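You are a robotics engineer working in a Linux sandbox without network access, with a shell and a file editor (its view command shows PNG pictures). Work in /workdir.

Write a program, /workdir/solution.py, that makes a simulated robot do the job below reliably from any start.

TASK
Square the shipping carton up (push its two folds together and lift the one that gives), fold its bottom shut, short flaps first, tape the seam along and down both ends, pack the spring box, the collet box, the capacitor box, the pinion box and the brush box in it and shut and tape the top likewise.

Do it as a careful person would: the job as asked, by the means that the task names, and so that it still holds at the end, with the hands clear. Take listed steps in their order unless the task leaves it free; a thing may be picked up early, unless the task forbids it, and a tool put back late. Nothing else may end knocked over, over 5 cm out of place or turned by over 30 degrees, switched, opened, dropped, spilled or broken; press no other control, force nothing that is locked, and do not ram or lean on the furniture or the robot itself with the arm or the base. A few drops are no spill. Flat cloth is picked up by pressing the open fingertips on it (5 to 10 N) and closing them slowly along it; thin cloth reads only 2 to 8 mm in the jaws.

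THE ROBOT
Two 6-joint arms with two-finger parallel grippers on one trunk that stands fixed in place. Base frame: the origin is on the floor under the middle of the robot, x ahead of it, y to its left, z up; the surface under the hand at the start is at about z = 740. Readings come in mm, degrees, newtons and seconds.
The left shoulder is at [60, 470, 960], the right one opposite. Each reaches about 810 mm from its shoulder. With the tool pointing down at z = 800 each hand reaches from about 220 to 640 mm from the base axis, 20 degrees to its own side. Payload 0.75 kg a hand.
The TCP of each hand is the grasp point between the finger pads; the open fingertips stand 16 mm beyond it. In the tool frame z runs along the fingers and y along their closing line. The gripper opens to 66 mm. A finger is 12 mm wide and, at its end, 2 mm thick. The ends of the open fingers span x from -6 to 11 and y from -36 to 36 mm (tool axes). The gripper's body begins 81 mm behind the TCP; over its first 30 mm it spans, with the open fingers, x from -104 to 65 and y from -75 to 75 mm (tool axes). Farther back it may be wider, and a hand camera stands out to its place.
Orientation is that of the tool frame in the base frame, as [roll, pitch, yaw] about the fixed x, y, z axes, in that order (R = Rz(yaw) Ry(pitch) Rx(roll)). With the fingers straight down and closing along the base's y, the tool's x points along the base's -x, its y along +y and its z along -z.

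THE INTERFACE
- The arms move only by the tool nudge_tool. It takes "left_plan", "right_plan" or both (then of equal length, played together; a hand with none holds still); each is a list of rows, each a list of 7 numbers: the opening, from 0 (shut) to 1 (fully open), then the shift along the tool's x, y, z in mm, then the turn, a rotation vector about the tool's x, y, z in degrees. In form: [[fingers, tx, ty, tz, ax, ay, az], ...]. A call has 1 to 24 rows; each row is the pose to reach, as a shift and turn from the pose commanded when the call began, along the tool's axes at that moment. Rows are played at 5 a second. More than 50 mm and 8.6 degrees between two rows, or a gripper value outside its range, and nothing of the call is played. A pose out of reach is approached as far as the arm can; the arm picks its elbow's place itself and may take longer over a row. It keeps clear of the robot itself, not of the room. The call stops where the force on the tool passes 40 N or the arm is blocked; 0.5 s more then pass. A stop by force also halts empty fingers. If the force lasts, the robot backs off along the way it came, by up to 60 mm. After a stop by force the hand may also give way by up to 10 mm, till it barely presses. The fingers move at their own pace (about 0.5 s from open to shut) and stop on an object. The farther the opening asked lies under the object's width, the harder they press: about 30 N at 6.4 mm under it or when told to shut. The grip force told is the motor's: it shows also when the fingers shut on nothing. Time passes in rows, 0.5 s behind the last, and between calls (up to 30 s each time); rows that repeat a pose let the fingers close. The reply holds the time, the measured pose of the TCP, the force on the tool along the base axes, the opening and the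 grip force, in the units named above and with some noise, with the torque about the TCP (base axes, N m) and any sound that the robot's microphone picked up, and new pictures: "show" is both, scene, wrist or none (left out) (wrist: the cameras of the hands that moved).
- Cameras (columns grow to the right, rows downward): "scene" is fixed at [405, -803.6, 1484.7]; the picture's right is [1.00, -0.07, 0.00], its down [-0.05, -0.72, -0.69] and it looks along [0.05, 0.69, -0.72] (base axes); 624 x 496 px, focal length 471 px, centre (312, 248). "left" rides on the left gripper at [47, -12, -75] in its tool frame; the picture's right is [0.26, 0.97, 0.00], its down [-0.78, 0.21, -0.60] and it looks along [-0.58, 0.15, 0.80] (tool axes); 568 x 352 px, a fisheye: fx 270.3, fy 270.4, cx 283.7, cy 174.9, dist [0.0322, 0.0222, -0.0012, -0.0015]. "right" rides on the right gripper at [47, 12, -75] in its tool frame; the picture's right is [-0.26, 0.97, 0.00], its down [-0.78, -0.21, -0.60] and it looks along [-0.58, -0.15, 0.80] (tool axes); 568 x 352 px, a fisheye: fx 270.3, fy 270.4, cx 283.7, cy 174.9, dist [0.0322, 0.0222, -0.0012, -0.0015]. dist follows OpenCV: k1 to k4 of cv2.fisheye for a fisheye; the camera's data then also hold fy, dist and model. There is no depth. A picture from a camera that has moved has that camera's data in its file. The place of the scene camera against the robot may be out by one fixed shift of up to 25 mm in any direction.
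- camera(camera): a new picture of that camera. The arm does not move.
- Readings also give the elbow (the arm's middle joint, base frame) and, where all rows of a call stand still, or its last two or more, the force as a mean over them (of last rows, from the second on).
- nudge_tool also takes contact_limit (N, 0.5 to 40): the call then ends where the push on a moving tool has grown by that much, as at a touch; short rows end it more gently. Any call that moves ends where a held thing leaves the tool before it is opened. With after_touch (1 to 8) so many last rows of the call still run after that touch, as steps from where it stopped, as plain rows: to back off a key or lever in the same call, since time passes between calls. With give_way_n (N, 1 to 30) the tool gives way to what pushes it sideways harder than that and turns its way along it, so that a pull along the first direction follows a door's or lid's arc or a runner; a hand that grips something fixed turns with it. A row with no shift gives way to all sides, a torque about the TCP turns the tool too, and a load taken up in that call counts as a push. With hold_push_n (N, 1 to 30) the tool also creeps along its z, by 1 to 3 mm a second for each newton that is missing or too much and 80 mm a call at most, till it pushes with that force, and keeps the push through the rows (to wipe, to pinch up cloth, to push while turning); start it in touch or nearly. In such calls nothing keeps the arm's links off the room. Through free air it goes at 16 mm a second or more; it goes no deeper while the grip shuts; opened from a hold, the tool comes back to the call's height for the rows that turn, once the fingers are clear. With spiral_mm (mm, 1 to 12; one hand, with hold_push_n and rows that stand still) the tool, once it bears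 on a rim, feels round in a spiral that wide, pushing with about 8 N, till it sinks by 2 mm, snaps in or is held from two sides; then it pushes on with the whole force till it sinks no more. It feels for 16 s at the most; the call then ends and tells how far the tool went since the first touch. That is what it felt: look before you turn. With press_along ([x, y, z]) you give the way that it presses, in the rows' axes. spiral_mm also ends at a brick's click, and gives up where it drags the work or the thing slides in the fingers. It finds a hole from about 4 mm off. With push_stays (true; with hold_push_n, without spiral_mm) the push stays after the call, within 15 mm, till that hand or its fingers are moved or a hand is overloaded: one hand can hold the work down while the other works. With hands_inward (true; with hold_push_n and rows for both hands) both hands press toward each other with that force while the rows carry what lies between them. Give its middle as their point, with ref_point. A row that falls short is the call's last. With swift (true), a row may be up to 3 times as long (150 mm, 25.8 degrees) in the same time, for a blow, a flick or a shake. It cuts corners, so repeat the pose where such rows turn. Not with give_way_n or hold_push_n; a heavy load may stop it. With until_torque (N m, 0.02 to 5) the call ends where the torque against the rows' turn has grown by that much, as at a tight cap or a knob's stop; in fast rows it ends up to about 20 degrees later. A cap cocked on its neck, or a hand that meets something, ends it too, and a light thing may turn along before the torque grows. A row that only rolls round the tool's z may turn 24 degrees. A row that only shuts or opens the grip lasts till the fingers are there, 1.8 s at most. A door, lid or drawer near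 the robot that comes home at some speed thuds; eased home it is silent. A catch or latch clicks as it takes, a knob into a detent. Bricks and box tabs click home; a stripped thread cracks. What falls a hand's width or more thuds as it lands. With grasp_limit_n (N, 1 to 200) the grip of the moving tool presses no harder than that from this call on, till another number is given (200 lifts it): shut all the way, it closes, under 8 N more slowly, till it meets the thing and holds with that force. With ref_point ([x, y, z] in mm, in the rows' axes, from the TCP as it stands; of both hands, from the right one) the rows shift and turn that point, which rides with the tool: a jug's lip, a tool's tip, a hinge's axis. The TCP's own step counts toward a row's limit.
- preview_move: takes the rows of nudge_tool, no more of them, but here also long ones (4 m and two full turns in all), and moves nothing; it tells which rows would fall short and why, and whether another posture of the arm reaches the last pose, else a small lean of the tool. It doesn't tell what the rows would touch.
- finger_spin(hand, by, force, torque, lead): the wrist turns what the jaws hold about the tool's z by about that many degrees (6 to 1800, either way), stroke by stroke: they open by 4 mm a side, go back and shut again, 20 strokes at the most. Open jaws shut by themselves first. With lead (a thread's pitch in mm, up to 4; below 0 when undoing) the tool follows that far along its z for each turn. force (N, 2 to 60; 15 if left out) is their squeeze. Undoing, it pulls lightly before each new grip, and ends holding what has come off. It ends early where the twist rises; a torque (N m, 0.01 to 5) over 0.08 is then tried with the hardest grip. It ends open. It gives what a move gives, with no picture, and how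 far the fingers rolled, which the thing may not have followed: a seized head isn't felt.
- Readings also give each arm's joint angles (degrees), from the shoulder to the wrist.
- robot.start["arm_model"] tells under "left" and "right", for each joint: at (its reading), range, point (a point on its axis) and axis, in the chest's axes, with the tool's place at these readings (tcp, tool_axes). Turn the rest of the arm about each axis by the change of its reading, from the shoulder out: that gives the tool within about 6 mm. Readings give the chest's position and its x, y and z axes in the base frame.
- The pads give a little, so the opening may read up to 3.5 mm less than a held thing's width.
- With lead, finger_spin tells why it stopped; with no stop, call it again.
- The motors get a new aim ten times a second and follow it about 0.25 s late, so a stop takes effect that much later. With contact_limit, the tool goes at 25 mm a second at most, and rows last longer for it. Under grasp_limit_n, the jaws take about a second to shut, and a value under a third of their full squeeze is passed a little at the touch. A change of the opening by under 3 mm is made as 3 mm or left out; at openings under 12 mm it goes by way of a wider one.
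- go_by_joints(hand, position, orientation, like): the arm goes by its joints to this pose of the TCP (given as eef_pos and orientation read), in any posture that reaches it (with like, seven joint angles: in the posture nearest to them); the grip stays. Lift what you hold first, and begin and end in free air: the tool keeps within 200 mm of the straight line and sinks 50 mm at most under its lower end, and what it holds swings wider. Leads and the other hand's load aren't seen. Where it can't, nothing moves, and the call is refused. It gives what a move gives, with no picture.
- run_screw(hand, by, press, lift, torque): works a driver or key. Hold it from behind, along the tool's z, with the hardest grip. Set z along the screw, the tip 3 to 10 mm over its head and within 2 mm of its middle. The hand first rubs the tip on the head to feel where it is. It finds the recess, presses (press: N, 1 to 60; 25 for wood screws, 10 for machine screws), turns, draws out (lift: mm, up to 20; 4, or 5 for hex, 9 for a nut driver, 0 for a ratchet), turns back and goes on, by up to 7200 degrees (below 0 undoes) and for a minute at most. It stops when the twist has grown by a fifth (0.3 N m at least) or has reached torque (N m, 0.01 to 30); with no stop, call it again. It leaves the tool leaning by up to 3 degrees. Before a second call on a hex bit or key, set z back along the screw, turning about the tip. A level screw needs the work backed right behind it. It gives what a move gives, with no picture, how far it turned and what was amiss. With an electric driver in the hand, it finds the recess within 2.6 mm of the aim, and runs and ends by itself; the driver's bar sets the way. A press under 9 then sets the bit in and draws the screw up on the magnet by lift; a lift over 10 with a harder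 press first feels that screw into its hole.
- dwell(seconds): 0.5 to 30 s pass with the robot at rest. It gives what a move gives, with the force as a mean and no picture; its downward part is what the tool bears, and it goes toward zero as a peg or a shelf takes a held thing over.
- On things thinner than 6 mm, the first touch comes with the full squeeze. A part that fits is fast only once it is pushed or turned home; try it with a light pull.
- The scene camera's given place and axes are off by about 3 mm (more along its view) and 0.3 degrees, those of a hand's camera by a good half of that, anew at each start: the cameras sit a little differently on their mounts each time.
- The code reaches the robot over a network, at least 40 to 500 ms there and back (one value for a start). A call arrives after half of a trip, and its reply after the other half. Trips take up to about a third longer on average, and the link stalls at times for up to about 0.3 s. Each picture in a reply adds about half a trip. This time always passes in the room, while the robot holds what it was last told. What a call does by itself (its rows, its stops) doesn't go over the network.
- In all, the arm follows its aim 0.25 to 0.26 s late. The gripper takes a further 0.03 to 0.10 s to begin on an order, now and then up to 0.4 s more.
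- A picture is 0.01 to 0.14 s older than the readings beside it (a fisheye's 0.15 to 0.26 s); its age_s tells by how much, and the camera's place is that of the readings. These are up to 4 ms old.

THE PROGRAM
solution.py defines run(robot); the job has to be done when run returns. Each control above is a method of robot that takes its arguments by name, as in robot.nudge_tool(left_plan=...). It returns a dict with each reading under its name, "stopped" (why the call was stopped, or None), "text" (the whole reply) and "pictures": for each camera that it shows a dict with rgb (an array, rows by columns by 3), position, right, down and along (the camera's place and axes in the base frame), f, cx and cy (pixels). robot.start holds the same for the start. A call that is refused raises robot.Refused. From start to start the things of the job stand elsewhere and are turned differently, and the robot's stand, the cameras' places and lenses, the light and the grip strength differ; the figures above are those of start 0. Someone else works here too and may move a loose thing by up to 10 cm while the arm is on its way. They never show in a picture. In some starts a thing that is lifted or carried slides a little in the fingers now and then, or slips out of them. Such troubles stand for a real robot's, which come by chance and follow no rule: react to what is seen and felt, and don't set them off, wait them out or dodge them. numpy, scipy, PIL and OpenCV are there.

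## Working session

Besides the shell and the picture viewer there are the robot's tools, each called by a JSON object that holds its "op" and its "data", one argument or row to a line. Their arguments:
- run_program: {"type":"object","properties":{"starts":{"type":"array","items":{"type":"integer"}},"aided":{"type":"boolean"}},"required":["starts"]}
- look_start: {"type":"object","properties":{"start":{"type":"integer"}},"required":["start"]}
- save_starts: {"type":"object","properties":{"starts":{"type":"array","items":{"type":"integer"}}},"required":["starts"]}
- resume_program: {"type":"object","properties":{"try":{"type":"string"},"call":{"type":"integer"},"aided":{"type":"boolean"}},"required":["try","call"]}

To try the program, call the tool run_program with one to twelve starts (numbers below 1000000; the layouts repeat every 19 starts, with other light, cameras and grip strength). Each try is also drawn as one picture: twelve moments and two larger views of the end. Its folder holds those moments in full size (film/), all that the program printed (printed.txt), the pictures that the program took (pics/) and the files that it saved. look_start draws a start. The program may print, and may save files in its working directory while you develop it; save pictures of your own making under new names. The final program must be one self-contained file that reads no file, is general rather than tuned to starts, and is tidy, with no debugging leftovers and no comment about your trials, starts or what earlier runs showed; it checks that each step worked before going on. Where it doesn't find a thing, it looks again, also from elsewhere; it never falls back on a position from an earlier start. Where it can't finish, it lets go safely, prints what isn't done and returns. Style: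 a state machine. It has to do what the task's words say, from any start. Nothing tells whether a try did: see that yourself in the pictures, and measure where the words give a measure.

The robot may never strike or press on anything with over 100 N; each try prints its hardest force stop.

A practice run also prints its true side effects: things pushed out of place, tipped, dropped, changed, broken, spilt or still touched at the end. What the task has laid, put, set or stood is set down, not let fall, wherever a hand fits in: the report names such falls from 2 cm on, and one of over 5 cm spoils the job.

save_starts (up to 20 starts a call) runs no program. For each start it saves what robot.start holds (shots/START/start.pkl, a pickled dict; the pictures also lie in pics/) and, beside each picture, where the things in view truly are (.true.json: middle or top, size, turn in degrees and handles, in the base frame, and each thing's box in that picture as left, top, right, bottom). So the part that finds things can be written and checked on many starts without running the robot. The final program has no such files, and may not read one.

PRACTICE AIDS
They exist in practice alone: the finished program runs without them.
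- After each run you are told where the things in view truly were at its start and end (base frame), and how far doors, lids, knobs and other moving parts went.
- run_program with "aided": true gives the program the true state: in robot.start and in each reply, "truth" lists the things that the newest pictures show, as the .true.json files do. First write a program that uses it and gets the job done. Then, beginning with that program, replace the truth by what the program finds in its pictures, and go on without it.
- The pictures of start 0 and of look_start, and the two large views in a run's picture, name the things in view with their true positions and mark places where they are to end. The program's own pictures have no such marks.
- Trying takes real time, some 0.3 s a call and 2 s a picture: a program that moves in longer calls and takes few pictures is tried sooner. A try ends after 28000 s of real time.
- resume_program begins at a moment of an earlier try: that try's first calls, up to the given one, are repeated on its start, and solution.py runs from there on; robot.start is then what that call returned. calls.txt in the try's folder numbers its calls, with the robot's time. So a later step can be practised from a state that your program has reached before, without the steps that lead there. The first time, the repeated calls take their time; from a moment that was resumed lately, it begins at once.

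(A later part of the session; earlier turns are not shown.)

{"op": "run_program", "data": {
  "starts": [2045,2126,2159,2167,2160,2110,2148,2140,2149,2171,2130,2135],
  "aided": true
}}

```text
start 2045: the program ran to its end; ended at 2318 s after 966 calls; force stops 0; side effects: none; picture: runs/136_start2045/film.png
truly, at the start (base frame, mm): shipping carton middle [449.0, -268.0, 742.0], turned -82.0 degrees; spring box middle [457.0, 69.0, 753.0], turned 81.0 degrees; shipping carton inside top [407.0, -275.0, 818.0], turned -82.0 degrees; collet box middle [375.0, 127.0, 755.0], turned -21.0 degrees; capacitor box middle [316.0, 30.0, 756.0], turned 90.0 degrees; pinion box middle [400.0, -22.0, 758.0], turned 121.0 degrees; brush box middle [567.0, -12.0, 752.0], turned 170.0 degrees; shipping carton back bottom flap middle [385.0, -429.0, 751.0], turned to 0.0 degrees (shut 90.0, open 0.0); shipping carton back wall middle [470.0, -417.0, 751.0], turned to 178.0 degrees (shut 90.0, open 0.0); shipping carton front bottom flap middle [363.0, -281.0, 742.0], turned to 0.0 degrees (shut 90.0, open 0.0); shipping carton left bottom flap middle [362.0, -246.0, 748.0], turned to 0.0 degrees (shut 90.0, open 0.0); shipping carton left wall middle [444.0, -234.0, 748.0], turned to 2.0 degrees (shut 90.0, open 0.0); shipping carton back top flap middle [556.0, -404.0, 751.0], turned to 0.0 degrees (shut 90.0, open 0.0); shipping carton front top flap middle [534.0, -256.0, 742.0], turned to 0.0 degrees (shut 90.0, open 0.0); shipping carton left top flap middle [525.0, -222.0, 748.0], turned to 0.0 degrees (shut 90.0, open 0.0)
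truly, at the end (base frame, mm): shipping carton middle [490.0, -104.0, 790.0], turned -40.0 degrees; shipping carton inside top [441.0, -163.0, 748.0], turned -40.0 degrees
truly, parts that move: shipping carton back bottom flap turns from 90 (shut) to 0 (open) degrees: 0 at the start, -4.8 to 90.4 on the way, 90 at the end; shipping carton back wall turns from 90 (shut) to 0 (open) degrees: 178 at the start, 45 to 178 on the way, 90.7 at the end; shipping carton front bottom flap turns from 90 (shut) to 0 (open) degrees: 0 at the start, -1.5 to 90.3 on the way, 90 at the end; shipping carton left bottom flap turns from 90 (shut) to 0 (open) degrees: 0 at the start, -0.6 to 144.7 on the way, 89.7 at the end; shipping carton left wall turns from 90 (shut) to 0 (open) degrees: 2 at the start, 2 to 135 on the way, 89.3 at the end; shipping carton back top flap turns from 90 (shut) to 0 (open) degrees: 0 at the start, -97.4 to 90.3 on the way, 90.1 at the end; shipping carton front top flap turns from 90 (shut) to 0 (open) degrees: 0 at the start, -87.7 to 90.3 on the way, 90.3 at the end; shipping carton left top flap turns from 90 (shut) to 0 (open) degrees: 0 at the start, 0 to 142.5 on the way, 90 at the end
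survey: the hand cameras do not show the carton well
survey: the hand cameras do not show the carton well
solution.py:2221: UserWarning: Optimal rotation is not uniquely or poorly defined for the given sets of vectors.
  A, B = np.array(A), np.array(B); R = Rotation.align_vectors(B - B.mean(0), A - A.mean(0))[0].as_matrix(); p = B.mean(0) - R @ A.mean(0)
The carton is packed, shut and taped.
end r=1488 cpu=84

start 2126: the program ran to its end; ended at 1715 s after 734 calls; force stops 0; side effects: none; picture: runs/136_start2126/film.png
truly, at the start (base frame, mm): shipping carton middle [362.0, -101.0, 742.0], turned -66.0 degrees; spring box middle [317.0, 106.0, 753.0], turned -157.0 degrees; shipping carton inside top [323.0, -118.0, 818.0], turned -66.0 degrees; collet box middle [554.0, 73.0, 755.0], turned -72.0 degrees; capacitor box middle [430.0, 112.0, 756.0], turned -74.0 degrees; pinion box middle [512.0, 170.0, 758.0], turned 71.0 degrees; brush box middle [421.0, 228.0, 752.0], turned 12.0 degrees; shipping carton left bottom flap middle [272.0, -103.0, 748.0], turned to 0.0 degrees (shut 90.0, open 0.0); shipping carton left wall middle [347.0, -69.0, 748.0], turned to 2.0 degrees (shut 90.0, open 0.0); shipping carton front bottom flap middle [283.0, -136.0, 742.0], turned to 0.0 degrees (shut 90.0, open 0.0); shipping carton back bottom flap middle [344.0, -273.0, 751.0], turned to 0.0 degrees (shut 90.0, open 0.0); shipping carton back wall middle [423.0, -238.0, 751.0], turned to 178.0 degrees (shut 90.0, open 0.0); shipping carton left top flap middle [423.0, -36.0, 748.0], turned to 0.0 degrees (shut 90.0, open 0.0); shipping carton front top flap middle [440.0, -66.0, 742.0], turned to 0.0 degrees (shut 90.0, open 0.0); shipping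 carton right bottom flap middle [362.0, -304.0, 744.0], turned to -0.0 degrees (shut 90.0, open 0.0); shipping carton right wall middle [437.0, -270.0, 744.0], turned to 2.0 degrees (shut 90.0, open 0.0)
truly, at the end (base frame, mm): shipping carton middle [406.0, -196.0, 864.0], turned -51.0 degrees; spring box middle [317.0, 106.0, 753.0], turned -157.0 degrees; shipping carton inside top [465.0, -148.0, 906.0], turned -51.0 degrees; collet box middle [338.0, 256.0, 755.0], turned -180.0 degrees; capacitor box middle [420.0, 303.0, 756.0], turned 180.0 degrees; pinion box middle [512.0, 170.0, 758.0], turned 71.0 degrees; brush box middle [421.0, 228.0, 752.0], turned 12.0 degrees
truly, parts that move: shipping carton left bottom flap turns from 90 (shut) to 0 (open) degrees: 0 at the start, 0 to 146.3 on the way, 90 at the end; shipping carton left wall turns from 90 (shut) to 0 (open) degrees: 2 at the start, 2 to 133.4 on the way, 87.7 at the end; shipping carton front bottom flap turns from 90 (shut) to 0 (open) degrees: 0 at the start, -4.4 to 90.4 on the way, 90.2 at the end; shipping carton back bottom flap turns from 90 (shut) to 0 (open) degrees: 0 at the start, -12.5 to 90.3 on the way, 90.3 at the end; shipping carton back wall turns from 90 (shut) to 0 (open) degrees: 178 at the start, 46.6 to 178 on the way, 92.3 at the end; shipping carton left top flap turns from 90 (shut) to 0 (open) degrees: 0 at the start, 0 to 0 on the way, 0 at the end; shipping carton front top flap turns from 90 (shut) to 0 (open) degrees: 0 at the start, -1.6 to 1.8 on the way, -0.2 at the end; shipping carton right bottom flap turns from 90 (shut) to 0 (open) degrees: -0 at the start, -0 to 146.3 on the way, 90 at the end
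check_tape: the tape is not whole
check_tape: the tape is not whole
check_tape: the tape is not whole
check_tape: the tape is not whole
check_tape: the tape is not whole
Giving up at 'take_gun': the bottom is not shut and taped; the spring box is not packed; the collet box is not packed; the capacitor box is 
end r=1163 cpu=40

start 2159: the program ran to its end; ended at 2414 s after 971 calls; force stops 0; side effects: none; picture: runs/136_start2159/film.png
truly, at the start (base frame, mm): shipping carton middle [449.0, -268.0, 742.0], turned -82.0 degrees; spring box middle [457.0, 69.0, 753.0], turned 81.0 degrees; shipping carton inside top [407.0, -275.0, 818.0], turned -82.0 degrees; collet box middle [375.0, 127.0, 755.0], turned -21.0 degrees; capacitor box middle [316.0, 30.0, 756.0], turned 90.0 degrees; pinion box middle [400.0, -22.0, 758.0], turned 121.0 degrees; brush box middle [567.0, -12.0, 752.0], turned 170.0 degrees; shipping carton left bottom flap middle [362.0, -246.0, 748.0], turned to 0.0 degrees (shut 90.0, open 0.0); shipping carton front bottom flap middle [363.0, -281.0, 742.0], turned to 0.0 degrees (shut 90.0, open 0.0); shipping carton left wall middle [444.0, -234.0, 748.0], turned to 2.0 degrees (shut 90.0, open 0.0); shipping carton back bottom flap middle [385.0, -429.0, 751.0], turned to 0.0 degrees (shut 90.0, open 0.0); shipping carton left top flap middle [525.0, -222.0, 748.0], turned to 0.0 degrees (shut 90.0, open 0.0); shipping carton back wall middle [470.0, -417.0, 751.0], turned to 178.0 degrees (shut 90.0, open 0.0); shipping carton right bottom flap middle [394.0, -464.0, 744.0], turned to -0.0 degrees (shut 90.0, open 0.0); shipping carton front top flap middle [534.0, -256.0, 742.0], turned to 0.0 degrees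 (shut 90.0, open 0.0); shipping carton right wall middle [476.0, -452.0, 744.0], turned to 2.0 degrees (shut 90.0, open 0.0)
truly, at the end (base frame, mm): shipping carton middle [487.0, -104.0, 790.0], turned -45.0 degrees; shipping carton inside top [433.0, -159.0, 748.0], turned -45.0 degrees
truly, parts that move: shipping carton left bottom flap turns from 90 (shut) to 0 (open) degrees: 0 at the start, -1.3 to 146.1 on the way, 89.7 at the end; shipping carton front bottom flap turns from 90 (shut) to 0 (open) degrees: 0 at the start, 0 to 90.3 on the way, 90 at the end; shipping carton left wall turns from 90 (shut) to 0 (open) degrees: 2 at the start, 2 to 135 on the way, 87.5 at the end; shipping carton back bottom flap turns from 90 (shut) to 0 (open) degrees: 0 at the start, -12.5 to 90.4 on the way, 90 at the end; shipping carton left top flap turns from 90 (shut) to 0 (open) degrees: 0 at the start, -1.3 to 142.5 on the way, 90 at the end; shipping carton back wall turns from 90 (shut) to 0 (open) degrees: 178 at the start, 45 to 178 on the way, 92.5 at the end; shipping carton right bottom flap turns from 90 (shut) to 0 (open) degrees: -0 at the start, -4 to 146.9 on the way, 89.7 at the end; shipping carton front top flap turns from 90 (shut) to 0 (open) degrees: 0 at the start, -104.1 to 90.3 on the way, 90.3 at the end
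seek: a box is not in sight
clear: the fingers have missed the capacitor box
solution.py:2221: UserWarning: Optimal rotation is not uniquely or poorly defined for the given sets of vectors.
  A, B = np.array(A), np.array(B); R = Rotation.align_vectors(B - B.mean(0), A - A.mean(0))[0].as_matrix(); p = B.mean(0) - R @ A.mean(0)
The carton is packed, shut and taped.
end r=1461 cpu=80

start 2167: the program ran to its end; ended at 2132 s after 834 calls; force stops 0; side effects: none; picture: runs/136_start2167/film.png
truly, at the start (base frame, mm): shipping carton middle [499.0, -151.0, 742.0], turned -73.0 degrees; spring box middle [354.0, 261.0, 753.0], turned -102.0 degrees; shipping carton inside top [458.0, -163.0, 818.0], turned -73.0 degrees; collet box middle [385.0, 162.0, 755.0], turned -50.0 degrees; capacitor box middle [387.0, 47.0, 756.0], turned 134.0 degrees; pinion box middle [475.0, 184.0, 758.0], turned 106.0 degrees; brush box middle [551.0, 96.0, 752.0], turned -33.0 degrees; shipping carton front bottom flap middle [416.0, -176.0, 742.0], turned to 0.0 degrees (shut 90.0, open 0.0); shipping carton left bottom flap middle [410.0, -141.0, 748.0], turned to 0.0 degrees (shut 90.0, open 0.0); shipping carton back bottom flap middle [459.0, -319.0, 751.0], turned to 0.0 degrees (shut 90.0, open 0.0); shipping carton left wall middle [489.0, -117.0, 748.0], turned to 2.0 degrees (shut 90.0, open 0.0); shipping carton right bottom flap middle [472.0, -352.0, 744.0], turned to -0.0 degrees (shut 90.0, open 0.0); shipping carton back wall middle [541.0, -295.0, 751.0], turned to 178.0 degrees (shut 90.0, open 0.0); shipping carton right wall middle [551.0, -328.0, 744.0], turned to 2.0 degrees (shut 90.0, open 0.0); shipping carton left top flap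 middle [568.0, -94.0, 748.0], turned to 0.0 degrees (shut 90.0, open 0.0); shipping carton front top flap middle [581.0, -126.0, 742.0], turned to 0.0 degrees (shut 90.0, open 0.0)
truly, at the end (base frame, mm): shipping carton middle [503.0, -111.0, 790.0], turned -43.0 degrees; shipping carton inside top [450.0, -167.0, 748.0], turned -43.0 degrees
truly, parts that move: shipping carton front bottom flap turns from 90 (shut) to 0 (open) degrees: 0 at the start, -1.2 to 90.3 on the way, 90 at the end; shipping carton left bottom flap turns from 90 (shut) to 0 (open) degrees: 0 at the start, -1.2 to 142.6 on the way, 89.7 at the end; shipping carton back bottom flap turns from 90 (shut) to 0 (open) degrees: 0 at the start, -9.2 to 90.3 on the way, 90 at the end; shipping carton left wall turns from 90 (shut) to 0 (open) degrees: 2 at the start, 2 to 135 on the way, 88 at the end; shipping carton right bottom flap turns from 90 (shut) to 0 (open) degrees: -0 at the start, -3.6 to 145.2 on the way, 89.7 at the end; shipping carton back wall turns from 90 (shut) to 0 (open) degrees: 178 at the start, 45 to 178 on the way, 92 at the end; shipping carton right wall turns from 90 (shut) to 0 (open) degrees: 2 at the start, 2 to 135 on the way, 88 at the end; shipping carton left top flap turns from 90 (shut) to 0 (open) degrees: 0 at the start, -3.8 to 142.5 on the way, 90 at the end
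The carton is packed, shut and taped.
end r=1341 cpu=73

start 2160: the program ran to its end; ended at 2654 s after 1096 calls; force stops 0; side effects: none; picture: runs/136_start2160/film.png
truly, at the start (base frame, mm): shipping carton middle [468.0, -157.0, 742.0], turned -81.0 degrees; spring box middle [299.0, 15.0, 753.0], turned -166.0 degrees; shipping carton inside top [426.0, -164.0, 818.0], turned -81.0 degrees; collet box middle [334.0, 137.0, 755.0], turned 130.0 degrees; capacitor box middle [383.0, 19.0, 756.0], turned -81.0 degrees; pinion box middle [474.0, 189.0, 758.0], turned -179.0 degrees; brush box middle [493.0, 88.0, 752.0], turned -100.0 degrees; shipping carton front bottom flap middle [382.0, -171.0, 742.0], turned to 0.0 degrees (shut 90.0, open 0.0); shipping carton left bottom flap middle [381.0, -135.0, 748.0], turned to 0.0 degrees (shut 90.0, open 0.0); shipping carton back bottom flap middle [406.0, -319.0, 751.0], turned to 0.0 degrees (shut 90.0, open 0.0); shipping carton left wall middle [462.0, -122.0, 748.0], turned to 2.0 degrees (shut 90.0, open 0.0); shipping carton back wall middle [491.0, -305.0, 751.0], turned to 178.0 degrees (shut 90.0, open 0.0); shipping carton right bottom flap middle [415.0, -353.0, 744.0], turned to -0.0 degrees (shut 90.0, open 0.0); shipping carton right wall middle [497.0, -340.0, 744.0], turned to 2.0 degrees (shut 90.0, open 0.0); shipping carton left top flap middle [544.0, -109.0, 748.0], turned to 0.0 degrees (shut 90.0, open 0.0); shipping carton front top flap middle [553.0, -143.0, 742.0], turned to 0.0 degrees (shut 90.0, open 0.0)
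truly, at the end (base frame, mm): shipping carton middle [501.0, -101.0, 790.0], turned -46.0 degrees; shipping carton inside top [446.0, -154.0, 748.0], turned -46.0 degrees
truly, parts that move: shipping carton front bottom flap turns from 90 (shut) to 0 (open) degrees: 0 at the start, -2.6 to 90 on the way, 90 at the end; shipping carton left bottom flap turns from 90 (shut) to 0 (open) degrees: 0 at the start, -2.2 to 144.9 on the way, 89.7 at the end; shipping carton back bottom flap turns from 90 (shut) to 0 (open) degrees: 0 at the start, -6.5 to 90.3 on the way, 90 at the end; shipping carton left wall turns from 90 (shut) to 0 (open) degrees: 2 at the start, 2 to 135 on the way, 87.5 at the end; shipping carton back wall turns from 90 (shut) to 0 (open) degrees: 178 at the start, 45 to 178 on the way, 92.5 at the end; shipping carton right bottom flap turns from 90 (shut) to 0 (open) degrees: -0 at the start, -3.2 to 146.8 on the way, 89.7 at the end; shipping carton right wall turns from 90 (shut) to 0 (open) degrees: 2 at the start, 2 to 135 on the way, 87.5 at the end; shipping carton left top flap turns from 90 (shut) to 0 (open) degrees: 0 at the start, -0.7 to 142.5 on the way, 90 at the end
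survey: the hand cameras do not show the carton well
survey: the hand cameras do not show the carton well
!! STOP 355 stopped in row 7 (right hand): the held thing left the tool; the commanded pose is now the measured one
take_gun: stopped in row 7 (right hand): the held thing left the tool; the commanded pose is now the measured one
!! STOP 605 stopped in row 5 (left hand): the held thing left the tool; the commanded pose is now the measured one
pack: stopped in row 5 (left hand): the held thing left the tool; the commanded pose is now the measured one
tape: the tape does not take
check_tape: the tape is not whole
The carton is packed, shut and taped.
end r=1725 cpu=85

start 2110: the program ran to its end; ended at 475 s after 180 calls; force stops 0; side effects: none; picture: runs/136_start2110/film.png
truly, at the start (base frame, mm): shipping carton middle [499.0, -151.0, 742.0], turned -73.0 degrees; spring box middle [354.0, 261.0, 753.0], turned -102.0 degrees; shipping carton inside top [458.0, -163.0, 818.0], turned -73.0 degrees; collet box middle [385.0, 162.0, 755.0], turned -50.0 degrees; capacitor box middle [387.0, 47.0, 756.0], turned 134.0 degrees; pinion box middle [475.0, 184.0, 758.0], turned 106.0 degrees; brush box middle [551.0, 96.0, 752.0], turned -33.0 degrees; shipping carton left bottom flap middle [410.0, -141.0, 748.0], turned to 0.0 degrees (shut 90.0, open 0.0); shipping carton front bottom flap middle [416.0, -176.0, 742.0], turned to 0.0 degrees (shut 90.0, open 0.0); shipping carton left wall middle [489.0, -117.0, 748.0], turned to 2.0 degrees (shut 90.0, open 0.0); shipping carton back bottom flap middle [459.0, -319.0, 751.0], turned to 0.0 degrees (shut 90.0, open 0.0); shipping carton back wall middle [541.0, -295.0, 751.0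], turned to 178.0 degrees (shut 90.0, open 0.0); shipping carton right bottom flap middle [472.0, -352.0, 744.0], turned to -0.0 degrees (shut 90.0, open 0.0); shipping carton left top flap middle [568.0, -94.0, 748.0], turned to 0.0 degrees (shut 90.0, open 0.0); shipping carton front top flap middle [581.0, -126.0, 742.0], turned to 0.0 degrees (shut 90.0, open 0.0); shipping carton right wall middle [551.0, -328.0, 744.0], turned to 2.0 degrees (shut 90.0, open 0.0)
truly, at the end (base frame, mm): shipping carton middle [499.0, -151.0, 742.0], turned -73.0 degrees; shipping carton inside top [458.0, -163.0, 818.0], turned -73.0 degrees; collet box middle [385.0, 162.0, 755.0], turned -50.0 degrees; capacitor box middle [387.0, 47.0, 756.0], turned 134.0 degrees; pinion box middle [475.0, 184.0, 758.0], turned 106.0 degrees; brush box middle [551.0, 96.0, 752.0], turned -33.0 degrees
truly, parts that move: shipping carton left bottom flap turns from 90 (shut) to 0 (open) degrees: 0 at the start, 0 to 0 on the way, 0 at the end; shipping carton front bottom flap turns from 90 (shut) to 0 (open) degrees: 0 at the start, 0 to 0 on the way, 0 at the end; shipping carton left wall turns from 90 (shut) to 0 (open) degrees: 2 at the start, 2 to 2 on the way, 2 at the end; shipping carton back bottom flap turns from 90 (shut) to 0 (open) degrees: 0 at the start, 0 to 0 on the way, 0 at the end; shipping carton back wall turns from 90 (shut) to 0 (open) degrees: 178 at the start, 178 to 178 on the way, 178 at the end; shipping carton right bottom flap turns from 90 (shut) to 0 (open) degrees: -0 at the start, -0 to -0 on the way, -0 at the end; shipping carton left top flap turns from 90 (shut) to 0 (open) degrees: 0 at the start, 0 to 0 on the way, 0 at the end; shipping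 carton front top flap turns from 90 (shut) to 0 (open) degrees: 0 at the start, 0 to 0 on the way, 0 at the end
survey: the hand cameras do not show the carton well
survey: the hand cameras do not show the carton well
survey: the hand cameras do not show the carton well
survey: the hand cameras do not show the carton well
survey: the hand cameras do not show the carton well
Giving up at 'survey': the bottom is not shut and taped; the spring box is not packed; the collet box is not packed; the capacitor box is no
end r=292 cpu=18

start 2148: the program ran to its end; ended at 2103 s after 868 calls; force stops 0; side effects: none; picture: runs/136_start2148/film.png
truly, at the start (base frame, mm): shipping carton middle [499.0, -151.0, 742.0], turned -73.0 degrees; spring box middle [354.0, 261.0, 753.0], turned -102.0 degrees; shipping carton inside top [458.0, -163.0, 818.0], turned -73.0 degrees; collet box middle [385.0, 162.0, 755.0], turned -50.0 degrees; capacitor box middle [387.0, 47.0, 756.0], turned 134.0 degrees; pinion box middle [475.0, 184.0, 758.0], turned 106.0 degrees; brush box middle [551.0, 96.0, 752.0], turned -33.0 degrees; shipping carton left bottom flap middle [410.0, -141.0, 748.0], turned to 0.0 degrees (shut 90.0, open 0.0); shipping carton front bottom flap middle [416.0, -176.0, 742.0], turned to 0.0 degrees (shut 90.0, open 0.0); shipping carton left wall middle [489.0, -117.0, 748.0], turned to 2.0 degrees (shut 90.0, open 0.0); shipping carton back bottom flap middle [459.0, -319.0, 751.0], turned to 0.0 degrees (shut 90.0, open 0.0); shipping carton back wall middle [541.0, -295.0, 751.0], turned to 178.0 degrees (shut 90.0, open 0.0); shipping carton left top flap middle [568.0, -94.0, 748.0], turned to 0.0 degrees (shut 90.0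, open 0.0); shipping carton front top flap middle [581.0, -126.0, 742.0], turned to 0.0 degrees (shut 90.0, open 0.0)
truly, at the end (base frame, mm): shipping carton middle [494.0, -101.0, 790.0], turned -39.0 degrees; shipping carton inside top [446.0, -161.0, 748.0], turned -39.0 degrees
truly, parts that move: shipping carton left bottom flap turns from 90 (shut) to 0 (open) degrees: 0 at the start, -1.3 to 145 on the way, 89.7 at the end; shipping carton front bottom flap turns from 90 (shut) to 0 (open) degrees: 0 at the start, -0.2 to 90.3 on the way, 90 at the end; shipping carton left wall turns from 90 (shut) to 0 (open) degrees: 2 at the start, 2 to 135 on the way, 89.1 at the end; shipping carton back bottom flap turns from 90 (shut) to 0 (open) degrees: 0 at the start, -6.8 to 90.3 on the way, 90 at the end; shipping carton back wall turns from 90 (shut) to 0 (open) degrees: 178 at the start, 45 to 178 on the way, 90.9 at the end; shipping carton left top flap turns from 90 (shut) to 0 (open) degrees: 0 at the start, 0 to 142.5 on the way, 90 at the end; shipping carton front top flap turns from 90 (shut) to 0 (open) degrees: 0 at the start, -88.7 to 90.3 on the way, 90.3 at the end; shipping carton back top flap turns from 90 (shut) to 0 (open) degrees: 0 at the start, -101.7 to 90.3 on the way, 90.1 at the end
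pack: the fingers have missed the spring box
The carton is packed, shut and taped.
end r=1343 cpu=75

start 2140: the program ran to its end; ended at 2287 s after 911 calls; force stops 0; side effects: none; picture: runs/136_start2140/film.png
truly, at the start (base frame, mm): shipping carton middle [449.0, -268.0, 742.0], turned -82.0 degrees; spring box middle [457.0, 69.0, 753.0], turned 81.0 degrees; shipping carton inside top [407.0, -275.0, 818.0], turned -82.0 degrees; collet box middle [375.0, 127.0, 755.0], turned -21.0 degrees; capacitor box middle [316.0, 30.0, 756.0], turned 90.0 degrees; pinion box middle [400.0, -22.0, 758.0], turned 121.0 degrees; brush box middle [567.0, -12.0, 752.0], turned 170.0 degrees; shipping carton front bottom flap middle [363.0, -281.0, 742.0], turned to 0.0 degrees (shut 90.0, open 0.0); shipping carton left bottom flap middle [362.0, -246.0, 748.0], turned to 0.0 degrees (shut 90.0, open 0.0); shipping carton back bottom flap middle [385.0, -429.0, 751.0], turned to 0.0 degrees (shut 90.0, open 0.0); shipping carton left wall middle [444.0, -234.0, 748.0], turned to 2.0 degrees (shut 90.0, open 0.0); shipping carton back wall middle [470.0, -417.0, 751.0], turned to 178.0 degrees (shut 90.0, open 0.0); shipping carton right bottom flap middle [394.0, -464.0, 744.0], turned to -0.0 degrees (shut 90.0, open 0.0); shipping carton right wall middle [476.0, -452.0, 744.0], turned to 2.0 degrees (shut 90.0, open 0.0); shipping carton left top flap middle [525.0, -222.0, 748.0], turned to 0.0 degrees (shut 90.0, open 0.0); shipping carton front top flap middle [534.0, -256.0, 742.0], turned to 0.0 degrees (shut 90.0, open 0.0)
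truly, at the end (base frame, mm): shipping carton middle [496.0, -98.0, 790.0], turned -40.0 degrees; shipping carton inside top [446.0, -156.0, 748.0], turned -40.0 degrees
truly, parts that move: shipping carton front bottom flap turns from 90 (shut) to 0 (open) degrees: 0 at the start, -0.9 to 90.3 on the way, 90 at the end; shipping carton left bottom flap turns from 90 (shut) to 0 (open) degrees: 0 at the start, -2 to 142.6 on the way, 89.7 at the end; shipping carton back bottom flap turns from 90 (shut) to 0 (open) degrees: 0 at the start, -6.8 to 90.5 on the way, 90 at the end; shipping carton left wall turns from 90 (shut) to 0 (open) degrees: 2 at the start, 2 to 135 on the way, 88.1 at the end; shipping carton back wall turns from 90 (shut) to 0 (open) degrees: 178 at the start, 45 to 178 on the way, 91.9 at the end; shipping carton right bottom flap turns from 90 (shut) to 0 (open) degrees: -0 at the start, -1.9 to 142.7 on the way, 89.7 at the end; shipping carton right wall turns from 90 (shut) to 0 (open) degrees: 2 at the start, 2 to 135 on the way, 88.1 at the end; shipping carton left top flap turns from 90 (shut) to 0 (open) degrees: 0 at the start, -0.9 to 142.5 on the way, 90 at the end
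seek: a box is not in sight
solution.py:2221: UserWarning: Optimal rotation is not uniquely or poorly defined for the given sets of vectors.
  A, B = np.array(A), np.array(B); R = Rotation.align_vectors(B - B.mean(0), A - A.mean(0))[0].as_matrix(); p = B.mean(0) - R @ A.mean(0)
The carton is packed, shut and taped.
end r=1433 cpu=82

start 2149: the program ran to its end; ended at 1968 s after 831 calls; force stops 0; side effects: none; picture: runs/136_start2149/film.png
truly, at the start (base frame, mm): shipping carton middle [418.0, -123.0, 742.0], turned -68.0 degrees; spring box middle [561.0, 24.0, 753.0], turned -179.0 degrees; shipping carton inside top [379.0, -138.0, 818.0], turned -68.0 degrees; collet box middle [368.0, 153.0, 755.0], turned -89.0 degrees; capacitor box middle [404.0, 54.0, 756.0], turned 13.0 degrees; pinion box middle [285.0, 187.0, 758.0], turned 83.0 degrees; brush box middle [524.0, 211.0, 752.0], turned -101.0 degrees; shipping carton left bottom flap middle [328.0, -121.0, 748.0], turned to 0.0 degrees (shut 90.0, open 0.0); shipping carton front bottom flap middle [338.0, -155.0, 742.0], turned to 0.0 degrees (shut 90.0, open 0.0); shipping carton left wall middle [405.0, -90.0, 748.0], turned to 2.0 degrees (shut 90.0, open 0.0); shipping carton left top flap middle [481.0, -59.0, 748.0], turned to 0.0 degrees (shut 90.0, open 0.0); shipping carton back bottom flap middle [394.0, -294.0, 751.0], turned to 0.0 degrees (shut 90.0, open 0.0); shipping carton front top flap middle [498.0, -90.0, 742.0], turned to 0.0 degrees (shut 90.0, open 0.0); shipping carton back wall middle [474.0, -262.0, 751.0], turned to 178.0 degrees (shut 90.0, open 0.0); shipping carton back top flap middle [554.0, -230.0, 751.0], turned to 0.0 degrees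 (shut 90.0, open 0.0)
truly, at the end (base frame, mm): shipping carton middle [501.0, -98.0, 790.0], turned -45.0 degrees; shipping carton inside top [447.0, -152.0, 748.0], turned -45.0 degrees
truly, parts that move: shipping carton left bottom flap turns from 90 (shut) to 0 (open) degrees: 0 at the start, -0.8 to 144 on the way, 89.7 at the end; shipping carton front bottom flap turns from 90 (shut) to 0 (open) degrees: 0 at the start, -1.5 to 90.4 on the way, 90 at the end; shipping carton left wall turns from 90 (shut) to 0 (open) degrees: 2 at the start, 2 to 135 on the way, 88.9 at the end; shipping carton left top flap turns from 90 (shut) to 0 (open) degrees: 0 at the start, -2 to 142.5 on the way, 90 at the end; shipping carton back bottom flap turns from 90 (shut) to 0 (open) degrees: 0 at the start, -7 to 90.3 on the way, 90 at the end; shipping carton front top flap turns from 90 (shut) to 0 (open) degrees: 0 at the start, -101.9 to 90.4 on the way, 90.3 at the end; shipping carton back wall turns from 90 (shut) to 0 (open) degrees: 178 at the start, 45 to 178 on the way, 91.1 at the end; shipping carton back top flap turns from 90 (shut) to 0 (open) degrees: 0 at the start, -102.7 to 90.4 on the way, 90 at the end
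The carton is packed, shut and taped.
end r=1239 cpu=71

start 2171: the program ran to its end; ended at 2281 s after 849 calls; force stops 0; side effects: none; picture: runs/136_start2171/film.png
truly, at the start (base frame, mm): shipping carton middle [411.0, -121.0, 742.0], turned -48.0 degrees; spring box middle [374.0, 194.0, 753.0], turned 61.0 degrees; shipping carton inside top [380.0, -150.0, 818.0], turned -48.0 degrees; collet box middle [292.0, 251.0, 755.0], turned -73.0 degrees; capacitor box middle [305.0, 105.0, 756.0], turned 89.0 degrees; pinion box middle [607.0, 109.0, 758.0], turned -51.0 degrees; brush box middle [522.0, 89.0, 752.0], turned -60.0 degrees; shipping carton left bottom flap middle [326.0, -151.0, 748.0], turned to 0.0 degrees (shut 90.0, open 0.0); shipping carton left wall middle [387.0, -95.0, 748.0], turned to 2.0 degrees (shut 90.0, open 0.0); shipping carton front bottom flap middle [347.0, -179.0, 742.0], turned to 0.0 degrees (shut 90.0, open 0.0); shipping carton left top flap middle [448.0, -40.0, 748.0], turned to 0.0 degrees (shut 90.0, open 0.0); shipping carton front top flap middle [474.0, -63.0, 742.0], turned to 0.0 degrees (shut 90.0, open 0.0); shipping carton back bottom flap middle [448.0, -290.0, 751.0], turned to 0.0 degrees (shut 90.0, open 0.0); shipping carton back wall middle [512.0, -232.0, 751.0], turned to 178.0 degrees (shut 90.0, open 0.0); shipping carton back top flap middle [576.0, -174.0, 751.0], turned to 0.0 degrees (shut 90.0, open 0.0); red tape gun middle [508.0, -457.0, 769.0], turned 22.0 degrees
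truly, at the end (base frame, mm): shipping carton middle [495.0, -101.0, 790.0], turned -43.0 degrees; shipping carton inside top [443.0, -157.0, 748.0], turned -43.0 degrees
truly, parts that move: shipping carton left bottom flap turns from 90 (shut) to 0 (open) degrees: 0 at the start, -0.9 to 140.7 on the way, 89.7 at the end; shipping carton left wall turns from 90 (shut) to 0 (open) degrees: 2 at the start, 2 to 135 on the way, 88.9 at the end; shipping carton front bottom flap turns from 90 (shut) to 0 (open) degrees: 0 at the start, -2.1 to 90.3 on the way, 90 at the end; shipping carton left top flap turns from 90 (shut) to 0 (open) degrees: 0 at the start, -1 to 142.5 on the way, 90 at the end; shipping carton front top flap turns from 90 (shut) to 0 (open) degrees: 0 at the start, -91.8 to 90.3 on the way, 90.3 at the end; shipping carton back bottom flap turns from 90 (shut) to 0 (open) degrees: 0 at the start, -8.2 to 90.3 on the way, 90 at the end; shipping carton back wall turns from 90 (shut) to 0 (open) degrees: 178 at the start, 45 to 178 on the way, 91.1 at the end; shipping carton back top flap turns from 90 (shut) to 0 (open) degrees: 0 at the start, -98.2 to 90.4 on the way, 90.1 at the end
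seek: a box is not in sight
The carton is packed, shut and taped.
end r=1404 cpu=76

start 2130: the program ran to its end; ended at 1975 s after 812 calls; force stops 0; side effects: none; picture: runs/136_start2130/film.png
truly, at the start (base frame, mm): shipping carton middle [418.0, -123.0, 742.0], turned -68.0 degrees; spring box middle [561.0, 25.0, 753.0], turned -179.0 degrees; shipping carton inside top [379.0, -138.0, 818.0], turned -68.0 degrees; collet box middle [368.0, 153.0, 755.0], turned -89.0 degrees; capacitor box middle [404.0, 54.0, 756.0], turned 13.0 degrees; pinion box middle [285.0, 187.0, 758.0], turned 83.0 degrees; brush box middle [524.0, 211.0, 752.0], turned -101.0 degrees; shipping carton back wall middle [474.0, -262.0, 751.0], turned to 178.0 degrees (shut 90.0, open 0.0); shipping carton back bottom flap middle [394.0, -294.0, 751.0], turned to 0.0 degrees (shut 90.0, open 0.0); shipping carton right wall middle [487.0, -294.0, 744.0], turned to 2.0 degrees (shut 90.0, open 0.0); shipping carton right bottom flap middle [411.0, -325.0, 744.0], turned to -0.0 degrees (shut 90.0, open 0.0); shipping carton back top flap middle [554.0, -229.0, 751.0], turned to 0.0 degrees (shut 90.0, open 0.0); shipping carton right top flap middle [564.0, -263.0, 744.0], turned to -0.0 degrees (shut 90.0, open 0.0); shipping carton front bottom flap middle [338.0, -155.0, 742.0], turned to 0.0 degrees (shut 90.0, open 0.0); shipping carton left wall middle [405.0, -90.0, 748.0], turned to 2.0 degrees (shut 90.0, open 0.0); shipping carton left bottom flap middle [328.0, -121.0, 748.0], turned to 0.0 degrees (shut 90.0, open 0.0)
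truly, at the end (base frame, mm): shipping carton middle [498.0, -92.0, 790.0], turned -43.0 degrees; shipping carton inside top [445.0, -147.0, 748.0], turned -43.0 degrees
truly, parts that move: shipping carton back wall turns from 90 (shut) to 0 (open) degrees: 178 at the start, 45 to 178 on the way, 92.1 at the end; shipping carton back bottom flap turns from 90 (shut) to 0 (open) degrees: 0 at the start, -8.6 to 90.3 on the way, 90 at the end; shipping carton right wall turns from 90 (shut) to 0 (open) degrees: 2 at the start, 2 to 135 on the way, 87.8 at the end; shipping carton right bottom flap turns from 90 (shut) to 0 (open) degrees: -0 at the start, -0 to 147 on the way, 89.7 at the end; shipping carton back top flap turns from 90 (shut) to 0 (open) degrees: 0 at the start, -100.6 to 90.3 on the way, 90 at the end; shipping carton right top flap turns from 90 (shut) to 0 (open) degrees: -0 at the start, -0 to 145.1 on the way, 90 at the end; shipping carton front bottom flap turns from 90 (shut) to 0 (open) degrees: 0 at the start, -5.1 to 90.3 on the way, 90 at the end; shipping carton left wall turns from 90 (shut) to 0 (open) degrees: 2 at the start, 2 to 135 on the way, 87.8 at the end
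The carton is packed, shut and taped.
end r=1257 cpu=67

start 2135: the program ran to its end; ended at 2319 s after 904 calls; force stops 0; side effects: none; picture: runs/136_start2135/film.png
truly, at the start (base frame, mm): spring box middle [345.0, 177.0, 753.0], turned -82.0 degrees; shipping carton inside top [431.0, -183.0, 818.0], turned -113.0 degrees; collet box middle [399.0, 8.0, 755.0], turned -98.0 degrees; capacitor box middle [473.0, 25.0, 756.0], turned -100.0 degrees; pinion box middle [307.0, 87.0, 758.0], turned -149.0 degrees; brush box middle [564.0, -21.0, 752.0], turned -151.0 degrees; shipping carton back bottom flap middle [332.0, -304.0, 751.0], turned to 0.0 degrees (shut 90.0, open 0.0); shipping carton back wall middle [412.0, -338.0, 751.0], turned to 178.0 degrees (shut 90.0, open 0.0); shipping carton right bottom flap middle [322.0, -338.0, 744.0], turned to -0.0 degrees (shut 90.0, open 0.0); shipping carton right wall middle [398.0, -370.0, 744.0], turned to 2.0 degrees (shut 90.0, open 0.0); shipping carton front bottom flap middle [390.0, -166.0, 742.0], turned to 0.0 degrees (shut 90.0, open 0.0); shipping carton left bottom flap middle [407.0, -135.0, 748.0], turned to 0.0 degrees (shut 90.0, open 0.0); shipping carton back top flap middle [492.0, -371.0, 751.0], turned to 0.0 degrees (shut 90.0, open 0.0); shipping carton left wall middle [483.0, -167.0, 748.0], turned to 2.0 degrees (shut 90.0, open 0.0); shipping carton right top flap middle [475.0, -402.0, 744.0], turned to -0.0 degrees (shut 90.0, open 0.0); shipping carton front top flap middle [549.0, -232.0, 742.0], turned to 0.0 degrees (shut 90.0, open 0.0)
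truly, at the end (base frame, mm): shipping carton middle [489.0, -105.0, 790.0], turned -41.0 degrees; shipping carton inside top [439.0, -163.0, 748.0], turned -41.0 degrees
truly, parts that move: shipping carton back bottom flap turns from 90 (shut) to 0 (open) degrees: 0 at the start, -4.7 to 90.3 on the way, 90 at the end; shipping carton back wall turns from 90 (shut) to 0 (open) degrees: 178 at the start, 45 to 178 on the way, 91.9 at the end; shipping carton right bottom flap turns from 90 (shut) to 0 (open) degrees: -0 at the start, -3.4 to 141.6 on the way, 89.7 at the end; shipping carton right wall turns from 90 (shut) to 0 (open) degrees: 2 at the start, 2 to 135 on the way, 88.1 at the end; shipping carton front bottom flap turns from 90 (shut) to 0 (open) degrees: 0 at the start, -1.5 to 90.3 on the way, 90 at the end; shipping carton left bottom flap turns from 90 (shut) to 0 (open) degrees: 0 at the start, -1 to 142.6 on the way, 89.7 at the end; shipping carton back top flap turns from 90 (shut) to 0 (open) degrees: 0 at the start, -98.4 to 90.3 on the way, 90 at the end; shipping carton left wall turns from 90 (shut) to 0 (open) degrees: 2 at the start, 2 to 135 on the way, 88.1 at the end
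seek: a box is not in sight
The carton is packed, shut and taped.
end r=1446 cpu=75
```

```bash
cd /workdir; ls runs | tail -5; cat dev/v.py; grep -n "def " src/30_vision.py
```

```text
136_start2149
136_start2159
136_start2160
136_start2167
136_start2171
"""offline vision helpers"""
import sys,glob,pickle,json,time
exec(compile(''.join(open(f).read() for f in sorted(glob.glob('/workdir/src/*.py'))),'src','exec'))
np.set_printoptions(suppress=True, precision=1, linewidth=200)
def truth(s):
    T={}
    for c in('scene','left','right'):
        for t in json.load(open(f'/workdir/shots/{s}/pics/000_{c}.true.json'))['things']: T[t['name']]=t
    return T
def overlay(view,rgb,things,s=2,covers=()):
    im=cv2.resize(np.ascontiguousarray(rgb[:,:,::-1]),None,fx=s,fy=s,interpolation=cv2.INTER_CUBIC)
    m=cv2.resize(view.clear,None,fx=s,fy=s,interpolation=cv2.INTER_NEAREST)<0.5
    im[m]=im[m]*0.8+np.array([35,0,20])
    for kind,thing in things:
        e=edges_in(view,kind,thing.blocks(),covers)
        ok=contrasts(view,kind,e,2).max(1)>0.3
        for p,o,k in zip(e.pixel,e.outline,ok):
            cv2.circle(im,(((p+0.5)*s-0.5)*16).astype(int),18,((0,255,0) if o else (255,160,0)) if k else ((0,0,255) if o else (255,0,255)),-1,cv2.LINE_AA,4)
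    return im
I=upright(np.zeros(3),0)
def sheet(ims,cols,name='/tmp/m.png',scale=1.0):
    h,w=max(i.shape[0] for i in ims),max(i.shape[1] for i in ims)
    ims=[cv2.copyMakeBorder(i,0,h-i.shape[0],0,w-i.shape[1],cv2.BORDER_CONSTANT) for i in ims]
    while len(ims)%cols: ims.append(ims[0]*0)
    o=np.vstack([np.hstack(ims[i:i+cols]) for i in range(0,len(ims),cols)])
    cv2.imwrite(name,cv2.resize(o,None,fx=scale,fy=scale,interpolation=cv2.INTER_AREA))
class Plain(namedtuple('Plain','pose half')):
    def blocks(s): return [Block(s.pose,s.half)]
def flat_truth(T):
    t=T['shipping carton']; R=axes(-turn(Z,t['yaw'])@Y,heading(t['yaw']))
    return Carton(Pose(np.array(t['centre'])+R@[75,4.6,0],R),2.0,(0.0,)*8)
h=open('/workdir/dev/harness.py').read(); exec(h[h.index('def true_carton'):h.index('class Dev')])
def unplain(v):
    if isinstance(v,tuple) and v and isinstance(v[0],str): return globals()[v[0]](*[unplain(u) for u in v[1:]])
    if isinstance(v,dict): return {k:unplain(u) for k,u in v.items()}
    return [unplain(u) for u in v] if isinstance(v,list) else v
class Rec: pass
def load(f):
    r=Rec(); r.__dict__=pickle.load(open(f,'rb')); r.n=int(f[-8:-4]); r.name=f.split('/')[-2]+':%d'%r.n
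    for k in('carton','guesses','boxes','gun','gun_hold','scene'): setattr(r,k,unplain(getattr(r,k)))
    r.arms=[Arm(n,r.last) for n in('left','right')]
    for a,c in zip(r.arms,r.calib): a.calibrate(*c)
    r.E=Eyes.__new__(Eyes); r.E.arms={a.name:a for a in r.arms}; r.views=[]
    for n,p in r.pics.items():
        p['rgb']=cv2.imdecode(np.frombuffer(p['rgb'],np.uint8),1)[:,:,::-1]
        v=View(n,p,r.scene if n=='scene' else r.E.arms[n].correction,r.arms); v.table=r.table[n]; v.rgb=p['rgb']; r.views.append(v)
    r.covers=[b.blocks()[0] for b in r.boxes.values()]+(r.gun.bulk() if r.gun and r.gun_hold is None else [])
    def true(e=None):
        c=true_carton(r.truth,e or (r.guesses or [r.carton])[0]); return c.moved(c.pose+r.gauge)
    r.true=true
    return r
def recs(run,caller=None,state=None):
    for f in sorted(glob.glob(f'/workdir/runs/{run}*/rec_*.pkl')):
        d=pickle.load(open(f,'rb'))
        if (caller is None or d.get('caller') in caller.split(',')) and (state is None or d.get('state') in state.split(',')): yield load(f)
def rec(run,n): return load(glob.glob(f'/workdir/runs/{run}*/rec_{n:04d}.pkl')[0])
class Loader(pickle.Unpickler):
    def find_class(s, m, n): return globals()[n] if n in globals() and not m.startswith(('numpy', 'scipy', 'builtins', 'collections')) else super().find_class(m, n)
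def ck(f):
    job,g=Loader(open(glob.glob('/workdir/runs/'+f)[0],'rb')).load(); job.rig.obstacles=lambda: job.clutter() + (job.carton.blocks() if job.carton else []); return job
def why(arm,poses,blocks=()):
    way=poses[:1]
    for pose in poses[1:]:
        count = int(max(way[-1].angle_to(pose) / 12, norm(pose.p - way[-1].p) / 50)) + 1
        way += [way[-1].toward(pose, (i + 1) / count) for i in range(count)]
    e=arm.ease(poses,blocks); Q=[]
    for p in way:
        q=arm.posture(arm.within_reach(p)); Q.append(q)
    Q=np.array(Q)
    return f"ease {e:.0f} slack {min(arm.slack(p) for p in way):.0f} room {arm.room(way,[arm.BENCH,arm.TABLE_TOP,*blocks]):.0f} margin {min(arm.margin(q) for q in Q):.0f} lo {Q.min(0).round()} hi {Q.max(0).round()}"
5:def ramp(value, low, high):
9:def cast(blocks, origin, rays):
32:    def __init__(self, name, picture, correction, arms):
47:    def make(self, x):
50:    def adjust(self, x):
53:    def project(self, points, pose=None):
61:    def rays(self, pixels):
69:    def unhidden(self, arms):
86:    def at(self, image, pixels, beyond=cv2.BORDER_REPLICATE):
91:    def shows(self, pixels):
94:    def table_chroma(self, covers):
104:    def tint(self, kind):
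136:def places(blocks, number, local):
141:def edge_points(blocks, spacing):
154:def edges_in(view, kind, blocks, covers=(), masked=True):
175:def contrasts(view, kind, edges, reach):
183:    def drop(image, weights):
193:def evidence(views, kind, thing, covers=()):
201:def support(views, kind, thing, covers=()):
208:def merit(views, carton, covers):
215:def slid(thing, x):
220:def fit(views, kind, make, spread, reaches, covers=()):
256:def search(views, kind, thing, radius, turns, count=3):
281:def spots(views, kind, height, covers=()):
302:    def __init__(self, rig):
309:    def views(self, *names):
318:    def balance(self, views, covers):
327:    def refine(self, views, kind, guess, covers=(), reaches=(14, 10, 7, 5, 3, 3)):
334:        def make(x):
350:    def locate(self, views, kind, guess, covers=(), radius=130, turns=range(-40, 41, 10)):
359:    def carton(self, views, guesses, covers):
361:        def worth(carton):
365:        def swept(carton):
378:    def free_places(self, views, covers):
397:    def tape_is_whole(self, views, carton, depth):
414:    def find(self, views, kind, shapes, covers):
431:    def register(self, view, carton):
444:    def calibrate(self, scene, carton, shots, least):
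455:        def misses(x):
471:    def held_gun(self, views, hold, covers):
475:            def make(x):
```

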